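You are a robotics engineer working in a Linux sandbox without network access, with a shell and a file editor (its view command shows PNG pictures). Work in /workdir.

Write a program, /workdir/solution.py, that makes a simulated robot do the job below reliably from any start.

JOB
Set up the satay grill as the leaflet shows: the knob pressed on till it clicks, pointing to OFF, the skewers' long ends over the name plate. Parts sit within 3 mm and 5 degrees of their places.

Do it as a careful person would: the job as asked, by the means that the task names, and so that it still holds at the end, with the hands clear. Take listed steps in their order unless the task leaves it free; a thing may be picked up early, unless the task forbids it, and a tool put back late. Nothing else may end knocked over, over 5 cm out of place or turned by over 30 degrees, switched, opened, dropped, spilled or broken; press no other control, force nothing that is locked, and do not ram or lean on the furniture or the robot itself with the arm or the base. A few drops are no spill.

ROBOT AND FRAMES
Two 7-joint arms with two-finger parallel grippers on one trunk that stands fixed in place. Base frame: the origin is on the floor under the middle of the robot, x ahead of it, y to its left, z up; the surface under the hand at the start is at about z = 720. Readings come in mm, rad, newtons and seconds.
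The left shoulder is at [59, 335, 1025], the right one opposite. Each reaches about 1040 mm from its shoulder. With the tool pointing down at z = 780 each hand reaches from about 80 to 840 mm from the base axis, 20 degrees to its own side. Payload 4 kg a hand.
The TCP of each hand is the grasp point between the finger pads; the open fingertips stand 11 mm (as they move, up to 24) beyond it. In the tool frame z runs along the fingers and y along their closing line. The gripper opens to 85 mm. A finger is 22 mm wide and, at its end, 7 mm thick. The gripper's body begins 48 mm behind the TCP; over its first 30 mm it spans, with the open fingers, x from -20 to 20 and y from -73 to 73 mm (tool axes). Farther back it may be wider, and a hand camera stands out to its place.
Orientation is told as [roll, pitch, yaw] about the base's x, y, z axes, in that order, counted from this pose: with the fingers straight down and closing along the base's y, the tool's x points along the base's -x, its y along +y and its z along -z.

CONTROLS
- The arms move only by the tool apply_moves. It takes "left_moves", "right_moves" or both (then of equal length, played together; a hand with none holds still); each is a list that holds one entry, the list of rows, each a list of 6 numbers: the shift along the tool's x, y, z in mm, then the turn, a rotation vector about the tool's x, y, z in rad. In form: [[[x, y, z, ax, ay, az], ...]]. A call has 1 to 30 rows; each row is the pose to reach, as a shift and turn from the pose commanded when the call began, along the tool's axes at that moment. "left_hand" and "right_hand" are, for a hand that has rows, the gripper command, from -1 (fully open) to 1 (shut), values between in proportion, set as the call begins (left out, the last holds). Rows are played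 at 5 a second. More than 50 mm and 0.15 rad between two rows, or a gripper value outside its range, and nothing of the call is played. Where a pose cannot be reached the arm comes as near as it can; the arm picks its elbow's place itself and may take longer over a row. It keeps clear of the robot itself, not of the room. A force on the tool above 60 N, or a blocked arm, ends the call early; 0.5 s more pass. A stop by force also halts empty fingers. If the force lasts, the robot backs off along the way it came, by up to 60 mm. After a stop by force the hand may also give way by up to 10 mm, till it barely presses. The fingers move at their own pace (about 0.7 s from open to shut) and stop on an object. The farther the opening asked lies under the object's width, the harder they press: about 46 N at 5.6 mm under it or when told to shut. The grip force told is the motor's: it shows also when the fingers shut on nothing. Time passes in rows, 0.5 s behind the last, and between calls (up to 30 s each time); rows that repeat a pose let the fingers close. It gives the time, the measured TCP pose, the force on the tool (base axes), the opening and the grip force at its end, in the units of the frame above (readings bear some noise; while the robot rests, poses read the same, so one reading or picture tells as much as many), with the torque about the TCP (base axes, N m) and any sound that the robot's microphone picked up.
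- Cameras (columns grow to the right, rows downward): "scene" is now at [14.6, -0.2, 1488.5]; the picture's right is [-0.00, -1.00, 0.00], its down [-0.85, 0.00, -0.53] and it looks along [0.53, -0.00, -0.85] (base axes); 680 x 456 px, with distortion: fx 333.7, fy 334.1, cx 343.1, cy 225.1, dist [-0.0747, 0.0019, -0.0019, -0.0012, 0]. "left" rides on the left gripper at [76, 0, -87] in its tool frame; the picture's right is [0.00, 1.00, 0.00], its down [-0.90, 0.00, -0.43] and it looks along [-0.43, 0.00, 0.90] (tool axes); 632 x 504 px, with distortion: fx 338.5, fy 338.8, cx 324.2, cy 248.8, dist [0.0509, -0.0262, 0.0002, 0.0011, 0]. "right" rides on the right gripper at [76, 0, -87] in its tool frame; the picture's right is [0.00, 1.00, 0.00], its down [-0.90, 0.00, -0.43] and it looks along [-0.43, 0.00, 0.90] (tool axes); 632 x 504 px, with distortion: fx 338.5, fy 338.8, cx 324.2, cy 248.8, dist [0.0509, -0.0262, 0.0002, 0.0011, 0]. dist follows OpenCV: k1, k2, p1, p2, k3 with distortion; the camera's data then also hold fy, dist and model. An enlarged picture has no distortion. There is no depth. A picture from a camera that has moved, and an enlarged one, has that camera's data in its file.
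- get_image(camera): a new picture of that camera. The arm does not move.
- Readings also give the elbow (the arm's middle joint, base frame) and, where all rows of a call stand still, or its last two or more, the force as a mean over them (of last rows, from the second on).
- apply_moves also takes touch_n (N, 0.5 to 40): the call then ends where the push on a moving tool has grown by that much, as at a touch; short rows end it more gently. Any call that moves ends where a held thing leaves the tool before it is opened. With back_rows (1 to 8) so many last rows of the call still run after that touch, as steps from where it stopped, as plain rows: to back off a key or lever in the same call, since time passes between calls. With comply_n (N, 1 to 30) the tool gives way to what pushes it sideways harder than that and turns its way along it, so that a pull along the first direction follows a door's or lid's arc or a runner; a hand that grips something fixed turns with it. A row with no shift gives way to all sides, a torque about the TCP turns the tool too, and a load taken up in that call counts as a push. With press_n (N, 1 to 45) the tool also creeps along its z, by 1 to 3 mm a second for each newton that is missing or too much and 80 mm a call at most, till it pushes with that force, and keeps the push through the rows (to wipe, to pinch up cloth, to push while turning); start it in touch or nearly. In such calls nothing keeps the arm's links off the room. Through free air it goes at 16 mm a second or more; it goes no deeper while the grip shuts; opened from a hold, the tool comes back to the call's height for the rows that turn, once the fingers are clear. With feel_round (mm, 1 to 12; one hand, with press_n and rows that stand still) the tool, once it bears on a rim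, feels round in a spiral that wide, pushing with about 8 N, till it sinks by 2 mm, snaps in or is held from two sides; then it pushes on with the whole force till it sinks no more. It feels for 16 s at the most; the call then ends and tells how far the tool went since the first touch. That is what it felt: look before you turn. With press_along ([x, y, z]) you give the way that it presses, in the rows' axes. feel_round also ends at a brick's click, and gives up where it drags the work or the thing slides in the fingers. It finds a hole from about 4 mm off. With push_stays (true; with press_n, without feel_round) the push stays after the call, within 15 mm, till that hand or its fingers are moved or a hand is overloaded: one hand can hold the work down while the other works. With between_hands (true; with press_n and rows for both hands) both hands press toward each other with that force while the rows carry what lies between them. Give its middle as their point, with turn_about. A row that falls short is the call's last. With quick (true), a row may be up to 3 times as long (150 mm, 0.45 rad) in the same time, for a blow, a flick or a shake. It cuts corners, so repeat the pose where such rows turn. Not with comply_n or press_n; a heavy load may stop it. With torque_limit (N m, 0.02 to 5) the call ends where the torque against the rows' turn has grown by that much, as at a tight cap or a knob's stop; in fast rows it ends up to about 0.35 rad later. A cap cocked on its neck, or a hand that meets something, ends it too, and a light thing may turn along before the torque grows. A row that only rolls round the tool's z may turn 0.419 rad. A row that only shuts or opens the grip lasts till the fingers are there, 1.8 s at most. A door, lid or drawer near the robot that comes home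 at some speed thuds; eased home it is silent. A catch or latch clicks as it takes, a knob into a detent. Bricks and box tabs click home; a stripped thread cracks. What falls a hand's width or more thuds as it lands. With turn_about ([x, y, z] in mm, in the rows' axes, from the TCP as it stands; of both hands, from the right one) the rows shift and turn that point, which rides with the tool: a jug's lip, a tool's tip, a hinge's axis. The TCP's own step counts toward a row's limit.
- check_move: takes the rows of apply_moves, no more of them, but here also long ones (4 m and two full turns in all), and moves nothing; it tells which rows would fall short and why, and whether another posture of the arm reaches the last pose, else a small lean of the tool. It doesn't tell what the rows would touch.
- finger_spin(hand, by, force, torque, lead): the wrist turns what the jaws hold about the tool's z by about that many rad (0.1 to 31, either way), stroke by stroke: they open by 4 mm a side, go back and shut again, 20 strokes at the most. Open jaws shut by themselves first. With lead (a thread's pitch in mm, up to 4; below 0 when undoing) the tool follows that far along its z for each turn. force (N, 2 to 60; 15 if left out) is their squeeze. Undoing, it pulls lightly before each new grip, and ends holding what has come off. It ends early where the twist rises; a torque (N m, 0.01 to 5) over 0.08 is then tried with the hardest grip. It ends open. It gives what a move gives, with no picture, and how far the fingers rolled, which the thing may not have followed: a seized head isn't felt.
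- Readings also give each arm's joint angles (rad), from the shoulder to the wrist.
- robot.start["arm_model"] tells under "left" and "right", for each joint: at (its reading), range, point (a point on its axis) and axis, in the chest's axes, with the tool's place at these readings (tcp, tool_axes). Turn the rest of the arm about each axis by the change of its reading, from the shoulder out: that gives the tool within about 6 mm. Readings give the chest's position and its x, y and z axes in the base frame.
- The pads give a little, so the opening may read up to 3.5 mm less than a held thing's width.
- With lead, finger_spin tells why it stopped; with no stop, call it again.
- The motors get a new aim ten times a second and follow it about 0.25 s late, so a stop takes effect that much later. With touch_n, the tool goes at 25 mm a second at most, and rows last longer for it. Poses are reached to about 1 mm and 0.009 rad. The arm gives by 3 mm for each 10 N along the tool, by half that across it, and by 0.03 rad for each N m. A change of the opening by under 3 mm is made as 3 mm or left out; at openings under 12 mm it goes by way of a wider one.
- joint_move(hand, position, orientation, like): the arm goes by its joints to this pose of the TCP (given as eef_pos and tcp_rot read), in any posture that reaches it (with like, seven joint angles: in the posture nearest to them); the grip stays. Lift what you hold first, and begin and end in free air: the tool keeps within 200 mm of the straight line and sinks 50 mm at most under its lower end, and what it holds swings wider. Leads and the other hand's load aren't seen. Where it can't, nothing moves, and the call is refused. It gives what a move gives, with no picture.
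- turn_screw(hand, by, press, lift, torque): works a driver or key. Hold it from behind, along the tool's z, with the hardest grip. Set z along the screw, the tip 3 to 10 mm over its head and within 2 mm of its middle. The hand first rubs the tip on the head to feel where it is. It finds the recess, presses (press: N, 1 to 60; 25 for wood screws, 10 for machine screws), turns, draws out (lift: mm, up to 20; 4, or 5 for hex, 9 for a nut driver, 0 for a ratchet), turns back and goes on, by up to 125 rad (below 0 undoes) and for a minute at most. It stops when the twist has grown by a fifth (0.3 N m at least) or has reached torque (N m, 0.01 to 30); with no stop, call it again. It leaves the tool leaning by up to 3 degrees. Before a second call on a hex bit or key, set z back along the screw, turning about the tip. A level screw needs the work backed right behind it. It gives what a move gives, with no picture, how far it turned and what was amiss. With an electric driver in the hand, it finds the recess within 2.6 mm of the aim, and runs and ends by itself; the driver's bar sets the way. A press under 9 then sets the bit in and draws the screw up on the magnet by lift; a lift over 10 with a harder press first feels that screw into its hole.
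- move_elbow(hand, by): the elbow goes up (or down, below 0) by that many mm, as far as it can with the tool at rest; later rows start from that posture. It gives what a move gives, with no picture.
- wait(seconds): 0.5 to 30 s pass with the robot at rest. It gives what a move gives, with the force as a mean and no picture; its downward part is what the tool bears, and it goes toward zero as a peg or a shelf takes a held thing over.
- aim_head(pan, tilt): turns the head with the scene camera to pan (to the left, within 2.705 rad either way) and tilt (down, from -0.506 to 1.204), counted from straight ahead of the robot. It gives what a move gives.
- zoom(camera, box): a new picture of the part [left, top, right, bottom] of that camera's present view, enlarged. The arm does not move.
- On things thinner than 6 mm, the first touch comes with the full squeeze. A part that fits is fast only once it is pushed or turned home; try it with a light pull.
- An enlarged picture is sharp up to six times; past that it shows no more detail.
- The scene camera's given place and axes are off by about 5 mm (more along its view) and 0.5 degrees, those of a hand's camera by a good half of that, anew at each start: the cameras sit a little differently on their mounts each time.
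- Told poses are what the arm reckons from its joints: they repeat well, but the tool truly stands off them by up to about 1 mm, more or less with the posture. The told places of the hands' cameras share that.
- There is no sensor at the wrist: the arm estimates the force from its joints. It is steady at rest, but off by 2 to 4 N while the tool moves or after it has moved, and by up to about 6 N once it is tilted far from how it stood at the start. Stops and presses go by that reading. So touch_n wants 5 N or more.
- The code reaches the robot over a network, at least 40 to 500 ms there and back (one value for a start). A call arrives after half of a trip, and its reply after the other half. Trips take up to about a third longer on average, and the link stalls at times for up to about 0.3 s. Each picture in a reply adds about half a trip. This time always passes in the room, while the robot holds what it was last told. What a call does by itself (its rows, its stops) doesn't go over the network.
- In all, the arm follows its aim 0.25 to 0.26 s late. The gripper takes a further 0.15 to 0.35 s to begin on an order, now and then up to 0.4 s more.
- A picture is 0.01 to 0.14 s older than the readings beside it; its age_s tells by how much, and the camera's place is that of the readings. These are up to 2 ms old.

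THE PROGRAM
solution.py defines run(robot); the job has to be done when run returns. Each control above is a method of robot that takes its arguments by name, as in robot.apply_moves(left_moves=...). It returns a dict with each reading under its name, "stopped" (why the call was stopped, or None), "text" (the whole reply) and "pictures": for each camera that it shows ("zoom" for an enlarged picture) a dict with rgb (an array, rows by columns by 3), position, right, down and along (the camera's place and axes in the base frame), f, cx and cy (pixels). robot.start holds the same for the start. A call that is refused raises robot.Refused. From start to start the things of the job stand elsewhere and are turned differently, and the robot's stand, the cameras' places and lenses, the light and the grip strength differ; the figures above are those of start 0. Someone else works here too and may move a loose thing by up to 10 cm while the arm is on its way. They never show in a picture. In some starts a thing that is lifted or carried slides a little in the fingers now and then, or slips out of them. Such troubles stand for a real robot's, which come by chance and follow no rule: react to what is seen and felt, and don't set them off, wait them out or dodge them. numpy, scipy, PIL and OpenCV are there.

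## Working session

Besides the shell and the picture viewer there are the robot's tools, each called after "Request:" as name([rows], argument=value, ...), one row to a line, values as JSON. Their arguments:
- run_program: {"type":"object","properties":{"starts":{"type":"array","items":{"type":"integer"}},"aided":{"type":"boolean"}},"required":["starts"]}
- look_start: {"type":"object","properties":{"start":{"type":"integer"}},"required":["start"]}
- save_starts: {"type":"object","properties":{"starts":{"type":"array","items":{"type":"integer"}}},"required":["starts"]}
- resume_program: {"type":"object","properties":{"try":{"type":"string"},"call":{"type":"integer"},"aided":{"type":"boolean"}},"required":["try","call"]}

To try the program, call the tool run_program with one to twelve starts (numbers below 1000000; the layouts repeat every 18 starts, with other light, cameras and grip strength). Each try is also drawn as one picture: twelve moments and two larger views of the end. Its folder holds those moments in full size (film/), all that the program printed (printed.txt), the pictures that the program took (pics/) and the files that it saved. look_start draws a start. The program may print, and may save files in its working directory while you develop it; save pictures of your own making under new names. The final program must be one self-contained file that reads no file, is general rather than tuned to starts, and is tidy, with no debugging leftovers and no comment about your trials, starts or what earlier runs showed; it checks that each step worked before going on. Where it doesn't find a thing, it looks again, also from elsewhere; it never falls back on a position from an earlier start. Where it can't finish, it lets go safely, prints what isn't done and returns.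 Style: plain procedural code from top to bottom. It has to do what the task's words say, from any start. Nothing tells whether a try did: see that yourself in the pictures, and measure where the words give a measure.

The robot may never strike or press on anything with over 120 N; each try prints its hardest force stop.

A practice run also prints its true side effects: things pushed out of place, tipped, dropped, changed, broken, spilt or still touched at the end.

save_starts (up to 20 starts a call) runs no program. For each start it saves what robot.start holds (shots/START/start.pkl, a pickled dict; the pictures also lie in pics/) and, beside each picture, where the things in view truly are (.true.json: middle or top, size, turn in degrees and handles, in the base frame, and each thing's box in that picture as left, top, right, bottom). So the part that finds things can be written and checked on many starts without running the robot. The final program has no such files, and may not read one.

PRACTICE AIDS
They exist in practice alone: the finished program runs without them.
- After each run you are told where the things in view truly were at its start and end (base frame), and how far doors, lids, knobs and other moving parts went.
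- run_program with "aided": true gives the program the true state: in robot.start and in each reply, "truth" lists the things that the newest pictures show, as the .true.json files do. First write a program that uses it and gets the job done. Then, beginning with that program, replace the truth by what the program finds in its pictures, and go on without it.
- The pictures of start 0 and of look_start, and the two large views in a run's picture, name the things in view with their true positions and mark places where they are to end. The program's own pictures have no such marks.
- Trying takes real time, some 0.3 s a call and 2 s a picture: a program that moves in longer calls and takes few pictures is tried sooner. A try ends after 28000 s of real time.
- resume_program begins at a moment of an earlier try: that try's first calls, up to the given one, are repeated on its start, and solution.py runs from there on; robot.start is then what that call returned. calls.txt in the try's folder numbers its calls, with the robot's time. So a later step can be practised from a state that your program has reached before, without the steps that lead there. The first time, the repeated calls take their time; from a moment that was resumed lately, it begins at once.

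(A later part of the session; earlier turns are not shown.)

Request:
run_program(starts=[5,1,2,3], aided=true)

```text
start 5: the program ran to its end; ended at 621 s after 324 calls; force stops 0; side effects: none; picture: runs/009_start5/film.png
truly, at the start (base frame, mm): drip liner middle [535.0, -425.0, 744.0], turned 0.0 degrees; burner tube middle [389.0, 30.0, 756.0], turned -90.0 degrees; flame tent middle [425.0, -301.0, 751.0], turned 0.0 degrees; flame tent middle [535.0, -301.0, 751.0], turned 0.0 degrees; flame tent middle [645.0, -301.0, 751.0], turned 0.0 degrees; notched rail middle [476.0, 20.0, 748.0], turned -90.0 degrees; notched rail middle [433.0, 20.0, 748.0], turned -90.0 degrees; satay skewer middle [410.0, 300.0, 748.0], turned 0.0 degrees; satay skewer middle [460.0, 300.0, 748.0], turned 0.0 degrees; satay skewer middle [510.0, 300.0, 748.0], turned 0.0 degrees; satay skewer middle [560.0, 300.0, 748.0], turned 0.0 degrees; satay skewer middle [610.0, 300.0, 748.0], turned 0.0 degrees; satay skewer middle [660.0, 300.0, 748.0], turned 0.0 degrees; grill knob middle [372.0, -185.0, 749.0], turned -168.0 degrees; grill body middle [585.0, -44.0, 784.0], turned -90.0 degrees; grill board middle [535.0, -30.0, 739.0], turned -90.0 degrees
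truly, at the end (base frame, mm): drip liner middle [585.0, -4.0, 764.0], turned 90.0 degrees; burner tube middle [585.0, -5.0, 782.0], turned -90.0 degrees; flame tent middle [585.0, 79.0, 809.0], turned 90.0 degrees; flame tent middle [585.0, -5.0, 809.0], turned 90.0 degrees; flame tent middle [585.0, -89.0, 809.0], turned 90.0 degrees; notched rail middle [523.0, -5.0, 833.0], turned -90.0 degrees; notched rail middle [647.0, -5.0, 833.0], turned -90.0 degrees; satay skewer middle [565.0, -101.0, 837.0], turned -90.0 degrees; satay skewer middle [566.0, -62.0, 837.0], turned -89.0 degrees; satay skewer middle [566.0, -24.0, 837.0], turned -89.0 degrees; satay skewer middle [566.0, 14.0, 837.0], turned -90.0 degrees; satay skewer middle [567.0, 51.0, 837.0], turned -90.0 degrees; satay skewer middle [567.0, 91.0, 837.0], turned -90.0 degrees; grill knob middle [525.0, -177.0, 829.0], turned -90.0 degrees; leaf platter middle [535.0, 301.0, 737.0], turned -90.0 degrees; grill body middle [585.0, -44.0, 784.0], turned -90.0 degrees
8.0] 0.0 0
   [589.5] left n=4 {} pos [661.6, 235.9, 791.7] rot [0.002, 0.002, -1.575] F [0.4, 0.5, 2.8] w 14.7 0.1 elb 216.9 j7 -1.478 
   [590.7] left n=3 {} pos [660.7, 236.9, 792.1] rot [0.001, 0.002, -1.566] F [0.7, 0.7, 1.6] w 14.7 0.1 elb 217.1 j7 -1.484 
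   [593.1] left n=9 {'touch_n': 9} pos [661.0, 237.1, 767.7] rot [0.001, 0.002, -1.566] F [0.2, 0.3, 1.9] w 14.7 0.0 elb 215.8 j7 -1.475 
   [595.3] left n=5 {'left_hand': 1.0} pos [661.0, 237.1, 767.7] rot [0.001, 0.002, -1.566] F [0.2, 0.2, 2.0] w 2.9 55.6 elb 215.8 j7 -1.475 
   [598.0] left n=11 {'touch_n': 12} pos [660.6, 237.2, 810.0] rot [0.0, 0.0, -1.566] F [0.7, -1.5, -1.2] w 2.9 55.7 elb 219.0 j7 -1.489 
skewer held #78 [0.02 0.4  0.01] [-0.   -0.01 -0.25] [ 0.53 76.73] est-truth [ 0.6  0.3 -0.2] truth [660.0, 300.0, 790.0] 0.0 0
   [604.1] left n=24 {} pos [504.7, 89.3, 880.6] rot [-0.004, 0.004, -3.141] F [0.6, -0.6, 1.1] w 2.9 55.9 elb 212.0 j7 -0.475 
   [605.3] left n=3 {'touch_n': 9} pos [504.7, 89.3, 880.7] rot [-0.004, 0.004, -3.141] F [0.6, -0.5, 1.1] w 2.9 55.3 elb 212.0 j7 -0.475 
skewer held #79 [ 0.02 -0.03  0.01] [-0.   -0.01 -0.06] [ 0.53 79.79] est-truth [ 0.9 -0.8 -0.2] truth [567.0, 90.0, 861.0] -90.0 0
skewer grill #79 [ 0.81 -0.04 -0.04] [0.   0.   0.56] [  0.67 598.27]
   [606.8] left n=3 {} pos [504.0, 88.2, 870.8] rot [-0.003, 0.002, -3.133] F [1.6, -0.3, 0.8] w 2.9 55.4 elb 209.1 j7 -0.483 
   [608.0] left n=3 {} pos [504.1, 89.3, 872.0] rot [-0.003, 0.002, -3.133] F [1.0, -0.6, 0.3] w 2.9 55.9 elb 210.1 j7 -0.482 
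   [610.0] left n=7 {'touch_n': 9} pos [504.7, 89.7, 857.7] rot [-0.003, 0.004, -3.131] F [1.5, -1.3, 1.1] w 2.9 56.1 elb 207.0 j7 -0.48 
skewer down #79 [-0.8  -0.85  0.54] [-0.17  0.21  0.07]
   [611.9] left n=5 {'left_hand': 0.71} pos [504.7, 89.7, 857.7] rot [-0.002, 0.002, -3.126] F [1.0, -0.7, 0.9] w 12.8 0.1 elb 207.0 j7 -0.483 
   [614.6] left n=10 {'touch_n': 15} pos [504.3, 89.3, 899.6] rot [-0.002, 0.002, -3.126] F [0.4, 0.6, -0.7] w 12.8 0.0 elb 216.2 j7 -0.489 
   [616.4] left n=6 {'left_hand': -1.0} pos [581.3, 90.5, 940.8] rot [-0.002, 0.002, -3.128] F [0.4, -0.6, 0.3] w 85.1 0.1 elb 213.9 j7 -0.421 
skewer grill #80 [ 0.18 -0.52  0.45] [0.   0.01 0.61] [   0.74 1408.69]
== skewer located #80 [-0.89 -1.19 -1.  ] [0.   0.05 0.43] est-truth [ 0.2 -1.1 -0.2] truth [567.0, 91.0, 837.0] -90.0 1 cpu 42.6
   [620.6] left n=16 {'left_hand': -1.0} pos [328.8, 348.7, 1001.1] rot [-0.003, 0.0, 1.578] F [0.3, -0.6, 0.3] w 85.1 0.1 elb 333.0 j7 1.644

start 1: the program ran to its end; ended at 697 s after 334 calls; force stops 0; side effects: none; picture: runs/009_start1/film.png
truly, at the start (base frame, mm): drip liner middle [606.0, -555.0, 744.0], turned -176.0 degrees; burner tube middle [489.0, -70.0, 756.0], turned -90.0 degrees; flame tent middle [525.0, -401.0, 751.0], turned 0.0 degrees; flame tent middle [635.0, -401.0, 751.0], turned 0.0 degrees; flame tent middle [745.0, -401.0, 751.0], turned 0.0 degrees; notched rail middle [576.0, -80.0, 748.0], turned -90.0 degrees; notched rail middle [533.0, -80.0, 748.0], turned -90.0 degrees; satay skewer middle [510.0, 200.0, 748.0], turned 0.0 degrees; satay skewer middle [560.0, 200.0, 748.0], turned 0.0 degrees; satay skewer middle [610.0, 200.0, 748.0], turned 0.0 degrees; satay skewer middle [660.0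, 200.0, 748.0], turned 0.0 degrees; satay skewer middle [710.0, 200.0, 748.0], turned 0.0 degrees; satay skewer middle [760.0, 200.0, 748.0], turned 0.0 degrees; grill knob middle [479.0, -293.0, 749.0], turned 145.0 degrees; grill body middle [685.0, -144.0, 784.0], turned -90.0 degrees; grill board middle [635.0, -130.0, 739.0], turned -90.0 degrees
truly, at the end (base frame, mm): drip liner middle [685.0, -105.0, 764.0], turned -90.0 degrees; burner tube middle [685.0, -106.0, 782.0], turned -90.0 degrees; flame tent middle [685.0, -21.0, 809.0], turned 90.0 degrees; flame tent middle [685.0, -105.0, 809.0], turned 90.0 degrees; flame tent middle [685.0, -190.0, 809.0], turned 90.0 degrees; notched rail middle [624.0, -106.0, 833.0], turned -90.0 degrees; notched rail middle [748.0, -106.0, 833.0], turned 90.0 degrees; satay skewer middle [665.0, -200.0, 837.0], turned -90.0 degrees; satay skewer middle [665.0, -163.0, 837.0], turned -90.0 degrees; satay skewer middle [666.0, -124.0, 837.0], turned -90.0 degrees; satay skewer middle [666.0, -86.0, 837.0], turned -90.0 degrees; satay skewer middle [664.0, -50.0, 837.0], turned -90.0 degrees; satay skewer middle [664.0, -11.0, 837.0], turned -90.0 degrees; grill knob middle [625.0, -277.0, 829.0], turned -90.0 degrees; grill body middle [685.0, -144.0, 784.0], turned -90.0 degrees; leaf platter middle [635.0, 201.0, 737.0], turned -90.0 degrees
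ver #80 [ 0.11 -0.24  0.09] [ 0.01 -0.03 -0.09] [  0.95 148.03] est-truth [0.3 1.1 0.2] truth [760.0, 200.0, 748.0] 0.0 0
   [664.8] left n=4 {} pos [754.8, 137.3, 792.0] rot [0.143, -0.002, -1.574] F [-1.2, 0.2, 1.4] w 14.8 0.0 elb 175.0 j7 -1.679 
   [667.4] left n=9 {'touch_n': 9} pos [758.3, 137.3, 768.2] rot [0.143, -0.002, -1.574] F [-0.5, -0.2, 1.6] w 14.8 0.0 elb 175.1 j7 -1.677 
   [669.7] left n=5 {'left_hand': 1.0} pos [758.3, 137.4, 768.2] rot [0.143, -0.002, -1.574] F [-0.5, -0.2, 1.6] w 2.9 49.8 elb 175.1 j7 -1.677 
   [672.6] left n=11 {'touch_n': 12} pos [758.1, 137.2, 810.7] rot [0.143, -0.002, -1.574] F [-0.2, -0.3, -1.7] w 2.9 49.6 elb 179.0 j7 -1.688 
skewer held #81 [ 0.   -0.43 -0.07] [-0.    0.03 -0.1 ] [  0.56 104.63] est-truth [0.7 1.  0.6] truth [760.0, 200.0, 790.0] 0.0 0
   [678.9] left n=24 {} pos [602.1, -8.1, 882.2] rot [0.141, 0.005, -3.138] F [0.7, 0.6, 1.0] w 2.9 49.1 elb 170.2 j7 -0.401 
   [680.3] left n=3 {'touch_n': 9} pos [602.1, -8.1, 882.3] rot [0.141, 0.005, -3.138] F [0.7, 0.6, 1.0] w 2.9 49.6 elb 170.2 j7 -0.401 
skewer held #82 [ 0.   -0.27 -0.02] [-0.  -0.   0.1] [  0.4  104.63] est-truth [ 2.   0.  -0.4] truth [664.0, -10.0, 863.0] -90.0 0
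skewer grill #82 [ 0.64 -0.51  0.06] [-0.01 -0.    0.22] [  0.66 696.12]
   [682.0] left n=3 {} pos [602.4, -8.5, 872.0] rot [0.141, 0.005, -3.138] F [-0.1, 1.0, 0.5] w 2.9 49.4 elb 169.0 j7 -0.398 
   [683.4] left n=3 {} pos [602.4, -8.4, 871.8] rot [0.14, -0.005, -3.138] F [0.0, 0.8, 0.4] w 2.9 49.6 elb 168.0 j7 -0.4 
   [685.5] left n=7 {'touch_n': 9} pos [602.5, -8.6, 857.7] rot [0.14, -0.002, -3.138] F [0.3, 0.2, 2.8] w 2.9 49.9 elb 166.1 j7 -0.394 
skewer down #82 [-0.08 -0.17 -0.83] [ 0.01 -0.09  0.04]
   [687.4] left n=5 {'left_hand': 0.71} pos [602.4, -8.5, 857.8] rot [0.14, -0.004, -3.138] F [0.5, 0.5, 2.0] w 13.0 0.1 elb 166.1 j7 -0.394 
   [690.1] left n=10 {'touch_n': 15} pos [603.1, -2.5, 899.0] rot [0.14, -0.004, -3.138] F [-0.7, -0.9, -1.2] w 13.0 0.0 elb 175.0 j7 -0.401 
   [692.1] left n=6 {'left_hand': -1.0} pos [680.5, 4.5, 939.1] rot [0.138, -0.005, -3.14] F [-0.8, 0.6, 0.5] w 85.3 0.0 elb 176.1 j7 -0.408 
skewer grill #83 [ 0.86 -0.45 -0.4 ] [ 0.   -0.    0.36] [   0.65 1692.66]
== skewer located #83 [ 1.36  0.25 -1.21] [-0.01  0.05  0.26] est-truth [ 0.8  0.  -0.3] truth [664.0, -11.0, 837.0] -90.0 0 cpu 48.5
   [696.6] left n=16 {'left_hand': -1.0} pos [330.9, 350.1, 1000.2] rot [0.004, 0.002, 1.571] F [0.8, -0.2, -0.3] w 85.3 0.1 elb 334.1 j7 1.655

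start 2: the program ran to its end; ended at 771 s after 384 calls; force stops 0; side effects: none; picture: runs/009_start2/film.png
truly, at the start (base frame, mm): drip liner middle [585.0, -525.0, 744.0], turned 0.0 degrees; burner tube middle [439.0, -70.0, 756.0], turned -90.0 degrees; flame tent middle [448.0, -375.0, 751.0], turned 5.0 degrees; flame tent middle [585.0, -401.0, 751.0], turned 0.0 degrees; flame tent middle [695.0, -401.0, 751.0], turned 0.0 degrees; notched rail middle [526.0, -80.0, 748.0], turned -90.0 degrees; notched rail middle [483.0, -80.0, 748.0], turned -90.0 degrees; satay skewer middle [460.0, 200.0, 748.0], turned 0.0 degrees; satay skewer middle [510.0, 200.0, 748.0], turned 0.0 degrees; satay skewer middle [560.0, 200.0, 748.0], turned 0.0 degrees; satay skewer middle [610.0, 200.0, 748.0], turned 0.0 degrees; satay skewer middle [660.0, 200.0, 748.0], turned 0.0 degrees; satay skewer middle [710.0, 200.0, 748.0], turned 0.0 degrees; grill knob middle [727.0, -505.0, 749.0], turned 151.0 degrees; grill body middle [635.0, -144.0, 784.0], turned -90.0 degrees; leaf platter middle [585.0, 201.0, 737.0], turned -90.0 degrees
truly, at the end (base frame, mm): drip liner middle [635.0, -106.0, 764.0], turned 90.0 degrees; burner tube middle [635.0, -106.0, 782.0], turned -90.0 degrees; flame tent middle [636.0, -22.0, 809.0], turned 90.0 degrees; flame tent middle [635.0, -106.0, 809.0], turned 90.0 degrees; flame tent middle [635.0, -189.0, 809.0], turned 90.0 degrees; notched rail middle [574.0, -105.0, 833.0], turned -90.0 degrees; notched rail middle [697.0, -105.0, 833.0], turned -90.0 degrees; satay skewer middle [615.0, -201.0, 838.0], turned -90.0 degrees; satay skewer middle [616.0, -161.0, 838.0], turned -90.0 degrees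; satay skewer middle [615.0, -123.0, 838.0], turned -90.0 degrees; satay skewer middle [615.0, -86.0, 838.0], turned -90.0 degrees; satay skewer middle [617.0, -49.0, 838.0], turned -90.0 degrees; satay skewer middle [617.0, -11.0, 838.0], turned -90.0 degrees; grill knob middle [575.0, -277.0, 829.0], turned -90.0 degrees; grill body middle [635.0, -144.0, 784.0], turned -90.0 degrees; leaf platter middle [585.0, 201.0, 737.0], turned -90.0 degrees
skewer hover #93 [-0.45 -0.32 -0.04] [-0.    0.02  0.04] [  0.97 148.03] est-truth [-0.4  0.8 -0.2] truth [710.0, 200.0, 748.0] 0.0 0
   [739.2] left n=4 {} pos [710.4, 137.3, 791.4] rot [0.002, -0.003, -1.572] F [0.4, 0.0, 0.4] w 14.4 0.0 elb 179.1 j7 -1.686 
   [741.7] left n=9 {'touch_n': 9} pos [710.6, 137.3, 767.6] rot [0.002, -0.003, -1.572] F [0.8, 1.0, 0.6] w 14.4 0.1 elb 177.9 j7 -1.681 
   [743.8] left n=5 {'left_hand': 1.0} pos [710.6, 137.3, 767.7] rot [0.002, -0.003, -1.564] F [0.8, 0.9, 1.0] w 2.7 23.0 elb 176.8 j7 -1.688 
   [746.7] left n=11 {'touch_n': 12} pos [710.3, 137.2, 810.2] rot [0.002, -0.003, -1.564] F [0.0, -0.5, -0.1] w 2.7 23.7 elb 181.8 j7 -1.698 
skewer held #94 [ 0.01 -0.05 -0.06] [0.   0.02 0.1 ] [ 0.73 78.88] est-truth [-0.1  0.6  0. ] truth [710.0, 200.0, 790.0] 0.0 0
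   [752.9] left n=24 {} pos [553.5, -9.6, 882.5] rot [0.0, 0.003, -3.142] F [0.6, 0.4, 1.0] w 2.7 23.8 elb 149.0 j7 -0.555 
   [754.2] left n=3 {'touch_n': 9} pos [553.6, -9.6, 882.7] rot [0.0, 0.003, -3.142] F [0.7, 0.4, 1.0] w 2.7 23.4 elb 149.0 j7 -0.555 
skewer held #95 [-0.05  0.7  -0.06] [ 0.    0.05 -0.09] [  0.47 101.74] est-truth [ 0.1 -1.3 -0.2] truth [617.0, -9.0, 863.0] -90.0 0
skewer grill #95 [ 0.79 -1.04 -0.04] [ 0.   -0.    0.21] [  0.68 619.93]
   [755.9] left n=3 {} pos [553.9, -9.5, 873.1] rot [0.0, 0.003, -3.142] F [0.1, 0.6, 0.5] w 2.7 23.6 elb 146.9 j7 -0.555 
   [757.2] left n=3 {} pos [553.4, -10.8, 873.1] rot [0.0, 0.003, -3.142] F [0.7, 0.0, 1.1] w 2.7 23.1 elb 147.2 j7 -0.555 
   [759.3] left n=7 {'touch_n': 9} pos [553.7, -11.3, 857.9] rot [0.0, 0.003, -3.142] F [-0.7, -0.2, 0.5] w 2.7 23.1 elb 144.1 j7 -0.555 
skewer down #95 [-0.41  1.04 -0.59] [ 0.    0.24 -0.11]
   [761.4] left n=5 {'left_hand': 0.71} pos [553.8, -11.3, 858.1] rot [0.0, 0.003, -3.142] F [-0.8, -0.3, 0.7] w 12.9 0.0 elb 144.1 j7 -0.555 
   [764.1] left n=10 {'touch_n': 15} pos [553.7, -11.2, 900.7] rot [0.0, 0.003, -3.142] F [-1.7, 0.4, 0.4] w 12.9 0.1 elb 151.0 j7 -0.559 
   [766.1] left n=6 {'left_hand': -1.0} pos [631.3, -10.6, 941.0] rot [-0.002, 0.005, 3.14] F [0.3, -0.3, 0.7] w 85.0 0.1 elb 148.0 j7 -0.506 
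skewer grill #96 [-0.08 -0.81 -0.55] [-0.   -0.    0.26] [   0.71 1528.8 ]
== skewer located #96 [-1.92  0.68 -0.58] [-0.    0.11 -0.02] est-truth [ 0.8 -0.4 -0.4] truth [617.0, -11.0, 838.0] -90.0 0 cpu 51.5
   [770.5] left n=16 {'left_hand': -1.0} pos [330.2, 349.2, 998.8] rot [-0.001, -0.002, 1.571] F [0.8, -0.7, 0.4] w 85.0 0.1 elb 334.0 j7 1.648

start 3: the program ran to its end; ended at 1134 s after 548 calls; force stops 0; side effects: none; picture: runs/009_start3/film.png
truly, at the start (base frame, mm): drip liner middle [489.0, -425.0, 744.0], turned -3.0 degrees; burner tube middle [389.0, 30.0, 756.0], turned -90.0 degrees; flame tent middle [425.0, -301.0, 751.0], turned 0.0 degrees; flame tent middle [535.0, -301.0, 751.0], turned 0.0 degrees; flame tent middle [653.0, -413.0, 751.0], turned 164.0 degrees; notched rail middle [476.0, 20.0, 748.0], turned -90.0 degrees; notched rail middle [433.0, 20.0, 748.0], turned -90.0 degrees; satay skewer middle [410.0, 300.0, 748.0], turned 0.0 degrees; satay skewer middle [460.0, 300.0, 748.0], turned 0.0 degrees; satay skewer middle [510.0, 300.0, 748.0], turned 0.0 degrees; satay skewer middle [560.0, 300.0, 748.0], turned 0.0 degrees; satay skewer middle [610.0, 300.0, 748.0], turned 0.0 degrees; satay skewer middle [660.0, 300.0, 748.0], turned 0.0 degrees; grill knob middle [444.0, -156.0, 749.0], turned 165.0 degrees; grill body middle [585.0, -44.0, 784.0], turned -90.0 degrees; grill board middle [535.0, -30.0, 739.0], turned -90.0 degrees
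truly, at the end (base frame, mm): drip liner middle [584.0, -5.0, 764.0], turned 90.0 degrees; burner tube middle [584.0, -5.0, 782.0], turned -90.0 degrees; flame tent middle [585.0, 79.0, 809.0], turned 90.0 degrees; flame tent middle [585.0, -6.0, 809.0], turned 90.0 degrees; flame tent middle [585.0, -89.0, 809.0], turned -90.0 degrees; notched rail middle [523.0, -5.0, 833.0], turned -90.0 degrees; notched rail middle [648.0, -5.0, 833.0], turned -90.0 degrees; satay skewer middle [566.0, -100.0, 837.0], turned -90.0 degrees; satay skewer middle [566.0, -62.0, 837.0], turned -90.0 degrees; satay skewer middle [566.0, -24.0, 837.0], turned -90.0 degrees; satay skewer middle [567.0, 14.0, 837.0], turned -90.0 degrees; satay skewer middle [568.0, 52.0, 837.0], turned -90.0 degrees; satay skewer middle [566.0, 90.0, 837.0], turned -90.0 degrees; grill knob middle [525.0, -177.0, 829.0], turned -90.0 degrees; leaf platter middle [535.0, 301.0, 737.0], turned -90.0 degrees; grill body middle [585.0, -44.0, 784.0], turned -90.0 degrees
   -0.04 -0.02] [  0.49 148.03] est-truth [-0.8  0.2 -0. ] truth [567.0, 90.0, 837.0] -90.0 0
   [1103.2] left n=4 {} pos [502.3, 90.3, 881.0] rot [0.0, 0.002, -3.138] F [-0.2, -0.6, 2.6] w 14.4 0.1 elb 195.1 j7 -0.393 
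   [1104.7] left n=3 {} pos [502.4, 90.3, 881.2] rot [0.002, 0.004, 3.137] F [-0.3, -0.2, 1.7] w 14.4 0.0 elb 196.3 j7 -0.386 
   [1107.3] left n=9 {'touch_n': 9} pos [502.6, 90.3, 857.3] rot [0.002, 0.004, 3.137] F [0.5, 1.8, 3.1] w 14.4 0.1 elb 190.0 j7 -0.38 
   [1109.9] left n=5 {'left_hand': 1.0} pos [502.7, 90.3, 857.6] rot [0.002, 0.003, 3.129] F [-0.4, 0.8, 2.3] w 2.8 50.8 elb 190.0 j7 -0.375 
   [1113.0] left n=11 {'touch_n': 12} pos [502.5, 90.1, 899.0] rot [0.002, 0.002, 3.128] F [-0.3, -1.2, -1.1] w 2.8 50.2 elb 198.0 j7 -0.372 
skewer held #124 [0.01 0.15 0.01] [-0.   -0.01  0.06] [  0.49 103.55] est-truth [-0.9  0.  -0.2] truth [567.0, 89.0, 879.0] -91.0 1
   [1115.5] left n=5 {} pos [501.7, 90.4, 883.7] rot [0.002, 0.002, 3.128] F [-0.4, -0.3, 2.7] w 2.8 50.6 elb 194.1 j7 -0.368 
   [1116.9] left n=3 {'touch_n': 9} pos [501.7, 90.3, 883.8] rot [0.002, 0.002, 3.128] F [-0.2, -0.1, 2.5] w 2.8 50.6 elb 194.1 j7 -0.368 
skewer held #125 [ 0.01 -0.14  0.01] [ 0.   -0.01  0.03] [ 0.48 79.79] est-truth [-0.7  0.4 -0.4] truth [566.0, 89.0, 864.0] -91.0 1
skewer grill #125 [0.51 0.26 0.02] [-0.   -0.    0.09] [  0.63 665.43]
   [1119.1] left n=3 {} pos [502.1, 90.3, 873.5] rot [0.002, 0.002, 3.136] F [0.1, 0.0, 0.5] w 2.8 50.5 elb 191.9 j7 -0.374 
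   [1121.4] left n=7 {'touch_n': 9} pos [502.0, 90.0, 859.4] rot [0.002, 0.002, 3.136] F [-1.9, 1.5, 3.7] w 2.8 50.0 elb 188.0 j7 -0.37 
skewer down #125 [0.05 0.69 0.1 ] [ 0.11  0.1  -0.25]
   [1123.7] left n=5 {'left_hand': 0.71} pos [502.1, 89.9, 859.5] rot [0.002, 0.002, 3.136] F [-1.9, 1.6, 3.9] w 12.8 0.1 elb 188.1 j7 -0.37 
   [1126.6] left n=10 {'touch_n': 15} pos [501.5, 90.3, 901.0] rot [0.002, 0.002, 3.136] F [0.7, 0.7, -2.4] w 12.8 0.1 elb 199.0 j7 -0.384 
   [1128.7] left n=6 {'left_hand': -1.0} pos [579.5, 89.2, 942.2] rot [0.002, 0.006, 3.135] F [-0.1, 0.9, 0.9] w 85.2 0.1 elb 196.0 j7 -0.335 
skewer grill #126 [1.02 0.02 0.41] [-0.    0.    0.21] [   0.65 1551.47]
== skewer located #126 [ 0.64 -0.1  -2.42] [-0.   -0.06 -0.39] est-truth [-0.6  0.1  0.1] truth [566.0, 90.0, 837.0] -90.0 1 cpu 52.2
skewer plan #126 None
NOT DONE skewer
   [1133.5] left n=16 {'left_hand': -1.0} pos [331.6, 350.6, 999.0] rot [-0.003, 0.005, 1.564] F [-0.2, 1.5, 2.0] w 85.2 0.1 elb 334.9 j7 1.667
```

```bash
cd /workdir; for s in 5 1 2 3; do echo "#### $s"; grep -E "^ cal|LOST|MOVED|TILTED|NOT |heard" runs/009_start$s/printed.txt | sed -E 's/^   \[([0-9.]+)\].*(\{.*\}).*(\[.heard.*)/\1 \2 \3/' | cut -c1-170; grep " down " runs/009_start$s/printed.txt | grep -v skewer | cut -c1-90; done
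```

```text
#### 5
 cal #4 left [585.2  -5.8 734.3] yaw 0.29 tilt 0.0 [-0.31 -2.47 -0.46] [ 0.04 -0.05  0.34]
 cal #9 right [586.   -5.5 734.6] yaw -0.33 tilt 0.0 [-2.18 -2.16  0.89] [-0.23  0.07 -0.06]
378.6 {'press_n': 45} ['heard: snap']
liner down #13 [-2.19 -0.75  0.83] [-0.01  0.2   0.01]
burner down #19 [-0.39  0.52 -0.  ] [ 0.38  0.16 -0.02]
tent down #24 [ 0.39 -0.74  0.46] [ 0.03 -0.27  0.17]
tent down #29 [ 0.51 -0.28  0.35] [-0.11 -0.16 -0.02]
tent down #34 [0.44 0.14 0.42] [0.02 0.02 0.06]
rail down #39 [-0.45  0.5   0.07] [ 0.05  0.2  -0.17]
rail down #44 [-0.66  0.56  0.35] [ 0.13  0.04 -0.1 ]
knob down #49 [-0.26  0.48  0.82] [ 0.09 -0.02 -0.08]
#### 1
 cal #4 left [ 685.8 -105.9  734.8] yaw 0.23 tilt 0.0 [-1.48 -1.21  1.01] [-0.03  0.2  -0.27]
 cal #9 right [ 685.2 -105.1  735.6] yaw -0.05 tilt 0.0 [3.59 0.68 0.92] [0.02 0.05 0.34]
MOVED 57.069892047057735 {'name': 'flame tent', 'centre': [523.0, -458.0, 751.0], 'size': [76.0, 108.0, 32.0], 'yaw': 0.0, 'tilt': 0, 'foot_top_z': [735.0, 767.0]}
432.6 {'press_n': 45} ['heard: snap']
liner down #13 [-0.08 -0.48  0.3 ] [-0.04  0.04 -0.01]
burner down #19 [-0.19  0.44  0.52] [-0.05  0.05  0.15]
tent down #27 [ 0.29 -0.22  0.39] [ 0.15  0.07 -0.04]
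tent down #32 [0.22 0.1  0.57] [-0.06 -0.07  0.01]
tent down #37 [-0.95 -0.14  0.53] [-0.13 -0.02 -0.1 ]
rail down #42 [-0.66 -0.52  0.29] [-0.01 -0.13 -0.04]
rail down #47 [0.18 0.49 0.45] [-0.23 -0.14 -0.22]
knob down #52 [0.03 0.16 0.5 ] [ 0.02  0.04 -0.07]
#### 2
 cal #4 left [ 635.  -105.8  734.1] yaw 0.12 tilt 0.0 [ 2.13 -2.48 -2.22] [-0.1   0.   -0.18]
 cal #9 right [ 635.5 -104.9  736. ] yaw -0.12 tilt 0.0 [ 1.29  2.44 -3.6 ] [0.05 0.   0.29]
431.6 {'press_n': 20} ['heard: snap']
liner down #13 [ 0.32 -0.71  2.13] [-0.32  0.11  0.07]
burner down #19 [-0.96  0.13  0.08] [ 0.05 -0.06  0.04]
tent down #26 [-0.21 -0.81  0.77] [ 0.05 -0.08  0.18]
tent down #31 [-0.2  -0.5   0.61] [-0.23  0.12 -0.09]
tent down #38 [-0.06  0.06  0.44] [-0.21  0.24  0.05]
rail down #43 [-0.43  0.5   0.27] [-0.09 -0.23 -0.11]
rail down #48 [-0.09  0.6  -0.68] [ 0.11 -0.13 -0.02]
knob down #53 [0.18 0.14 0.75] [ 0.07 -0.17 -0.18]
#### 3
 cal #4 left [585.1  -5.  736.2] yaw 0.05 tilt 0.0 [ 1.87 -2.35  0.77] [ 0.08 -0.   -0.07]
 cal #9 right [584.6  -5.1 736.4] yaw -0.07 tilt 0.0 [0.01 1.73 4.37] [-0.12  0.01  0.15]
467.5 {'press_n': 45} ['heard: snap']
NOT DONE skewer
NOT DONE skewer
NOT DONE skewer
NOT DONE skewer
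NOT DONE skewer
liner down #13 [-0.49 -0.38  5.99] [ 0.01 -0.09  0.11]
liner down #14 [0.11 0.67 0.55] [0.03 0.13 0.13]
burner down #20 [-0.53 -0.49  0.16] [-0.13  0.07 -0.01]
tent down #25 [ 0.23 -0.42  0.7 ] [0.1  0.01 0.  ]
tent down #30 [-0.2  -0.17  0.95] [-0.1  -0.04  0.14]
tent down #35 [ 0.25 -0.08  0.44] [ 0.    0.09 -0.09]
rail down #40 [-0.12  0.51  4.98] [ 0.25 -0.62  0.04]
rail down #41 [-0.69  0.27  0.66] [ 0.19  0.05 -0.1 ]
rail down #46 [-0.07  0.04  1.04] [ 0.24  0.06 -0.2 ]
knob down #51 [ 0.72 -0.06  1.17] [ 0.07 -0.18 -0.09]
```

```bash
cd /workdir; for s in 5 1 2 3; do echo "#### $s"; grep "located" runs/009_start$s/printed.txt | awk '{print}' | python3 -c "
import sys,re
for l in sys.stdin:
    n=[float(x) for x in re.findall(r'-?\d+\.\d*',l.split('#')[1])[:3]]
    if max(map(abs,n))<8: print(l[3:].split(' truth [')[0].replace('located ',''))
" | (if [ $s = 3 ]; then head -18; else grep -v skewer; fi); done
```

```text
#### 5
liner #14 [-0.7   0.38 -0.11] [   0.27   -0.16 -179.91] est-truth [ 1.2 -1.2 -0.8]
burner #20 [-0.28  0.39 -0.12] [-0.02  0.02  0.03] est-truth [ 1.1 -0.8 -0.1]
tent #25 [-0.29  0.2   0.69] [  -0.09   -0.06 -179.72] est-truth [ 1.2 -0.8 -0.6]
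tent #30 [-0.24 -0.15  0.67] [ -0.01   0.11 179.98] est-truth [ 0.6 -0.5 -0.2]
tent #35 [-0.51 -0.07  0.52] [   0.02    0.06 -179.88] est-truth [ 0.6 -0.2 -0.2]
rail #40 [-0.13  0.23  0.52] [-0.09  0.05 -0.06] est-truth [ 0.9 -0.6 -0.1]
rail #45 [-0.57  0.4   0.54] [-0.01  0.03 -0.17] est-truth [ 1.1  0.2 -0.4]
knob #50 [ 0.2  -0.08 -0.08] [-0.05 -0.04 -1.58] est-truth [ 0.6 -0.9  0.3]
#### 1
liner #14 [-0.45 -0.21 -0.23] [-0.08 -0.27 -0.03] est-truth [-0.1  0.3  0.3]
burner #20 [-0.04  0.48 -0.69] [0.01 0.13 0.11] est-truth [ 0.2  0.5 -0. ]
tent #28 [-0.54  0.44  0.42] [   0.15    0.2  -179.99] est-truth [0.6 0.4 0.6]
tent #33 [-0.03  0.12  0.29] [  0.03  -0.16 180.  ] est-truth [ 0.1 -0.3  0.4]
tent #38 [0.99 0.08 0.37] [   0.05    0.14 -179.99] est-truth [-0.   0.   0.5]
rail #43 [0.31 0.83 0.18] [  0.15  -0.02 179.97] est-truth [0.8 0.5 0.6]
rail #48 [ 0.45  0.76 -0.36] [ 0.01 -0.09 -0.1 ] est-truth [0.6 0.2 0.3]
knob #53 [-0.01 -0.06 -0.71] [-0.14 -0.05 -1.07] est-truth [-0.2 -0.4  0.5]
#### 2
liner #14 [ 0.42 -0.12  0.31] [   0.21   -0.02 -179.92] est-truth [-0.1  0.5  1.1]
burner #20 [ 0.03  0.27 -0.68] [ 0.01  0.1  -0.04] est-truth [0.7 1.1 0.3]
tent #27 [ 0.42  0.83 -0.06] [   0.16    0.32 -179.88] est-truth [-0.   0.4  0.3]
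tent #32 [0.23 0.02 0.17] [ -0.14  -0.14 179.84] est-truth [0.2 0.3 0.7]
tent #39 [0.33 0.16 0.41] [   0.26    0.19 -179.92] est-truth [ 0.4 -0.4  0.9]
rail #44 [ 0.08  0.68 -0.25] [-0.04 -0.04  0.15] est-truth [ 0.8 -0.1  0.4]
rail #49 [-0.17  0.94 -0.31] [ 0.05 -0.06  0.09] est-truth [ 0.2 -0.2  0.4]
knob #54 [ 0.02 -0.32 -0.8 ] [-0.1   0.02 -1.36] est-truth [0.4 0.2 0.1]
#### 3
liner #15 [ 0.74 -0.53 -0.31] [   0.12    0.02 -179.87] est-truth [ 0.2 -1.3  1.4]
burner #21 [-0.35 -0.3  -1.  ] [-0.01  0.15  0.01] est-truth [0.2 0.1 0.6]
tent #26 [ 0.49  0.67 -0.36] [   0.12    0.32 -179.91] est-truth [ 0.4 -0.6  0.7]
tent #31 [ 0.56  0.03 -0.08] [   0.13    0.19 -179.89] est-truth [-0.6  0.3  1.3]
tent #36 [ 0.29 -0.08  0.17] [ 0.07 -0.16 -0.07] est-truth [-0.6 -0.6  1.6]
rail #42 [-0.46  0.87 -1.07] [-0.01  0.06 -0.05] est-truth [0.4 0.5 0.4]
rail #47 [ 0.6   0.56 -0.63] [-0.02 -0.06 -0.15] est-truth [0.2 0.5 0.6]
knob #52 [-0.39 -0.34 -1.33] [-0.03  0.01 -0.32] est-truth [-1.  -0.4  0.7]
skewer #57 [ 0.12 -0.25 -2.48] [-0.   -0.02 -0.32] est-truth [0.7 0.4 0. ]
skewer #61 [-0.76 -0.77 -2.61] [-0.    0.02 -0.3 ] est-truth [ 0.5 -0.3 -0.1]
skewer #65 [-0.16  0.12 -2.52] [-0.  -0.  -0.3] est-truth [-0.2  0.1 -0. ]
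skewer #70 [ 2.07 -0.56 -2.21] [-0.01 -0.06 -0.05] est-truth [-1.4  0.6  0.1]
skewer #74 [-0.78 -0.25 -2.21] [-0.01 -0.08 -0.21] est-truth [-0.5  0.1  0.2]
skewer #78 [-1.55 -0.3  -2.22] [-0.01 -0.01 -0.33] est-truth [ 1.  0. -0.]
skewer #83 [ 0.08 -0.37 -2.25] [-0.   -0.02 -0.02] est-truth [-0.4 -0.2  0. ]
skewer #87 [ 0.28 -0.86 -1.98] [ 0.   -0.04  0.24] est-truth [-0.7  0.6  0.1]
skewer #92 [-0.3  -0.68 -2.46] [-0.    0.03 -0.12] est-truth [ 0.3  0.5 -0.2]
skewer #96 [ 1.42  0.07 -2.17] [-0.   -0.   -0.27] est-truth [-0.8 -0.1 -0. ]
```

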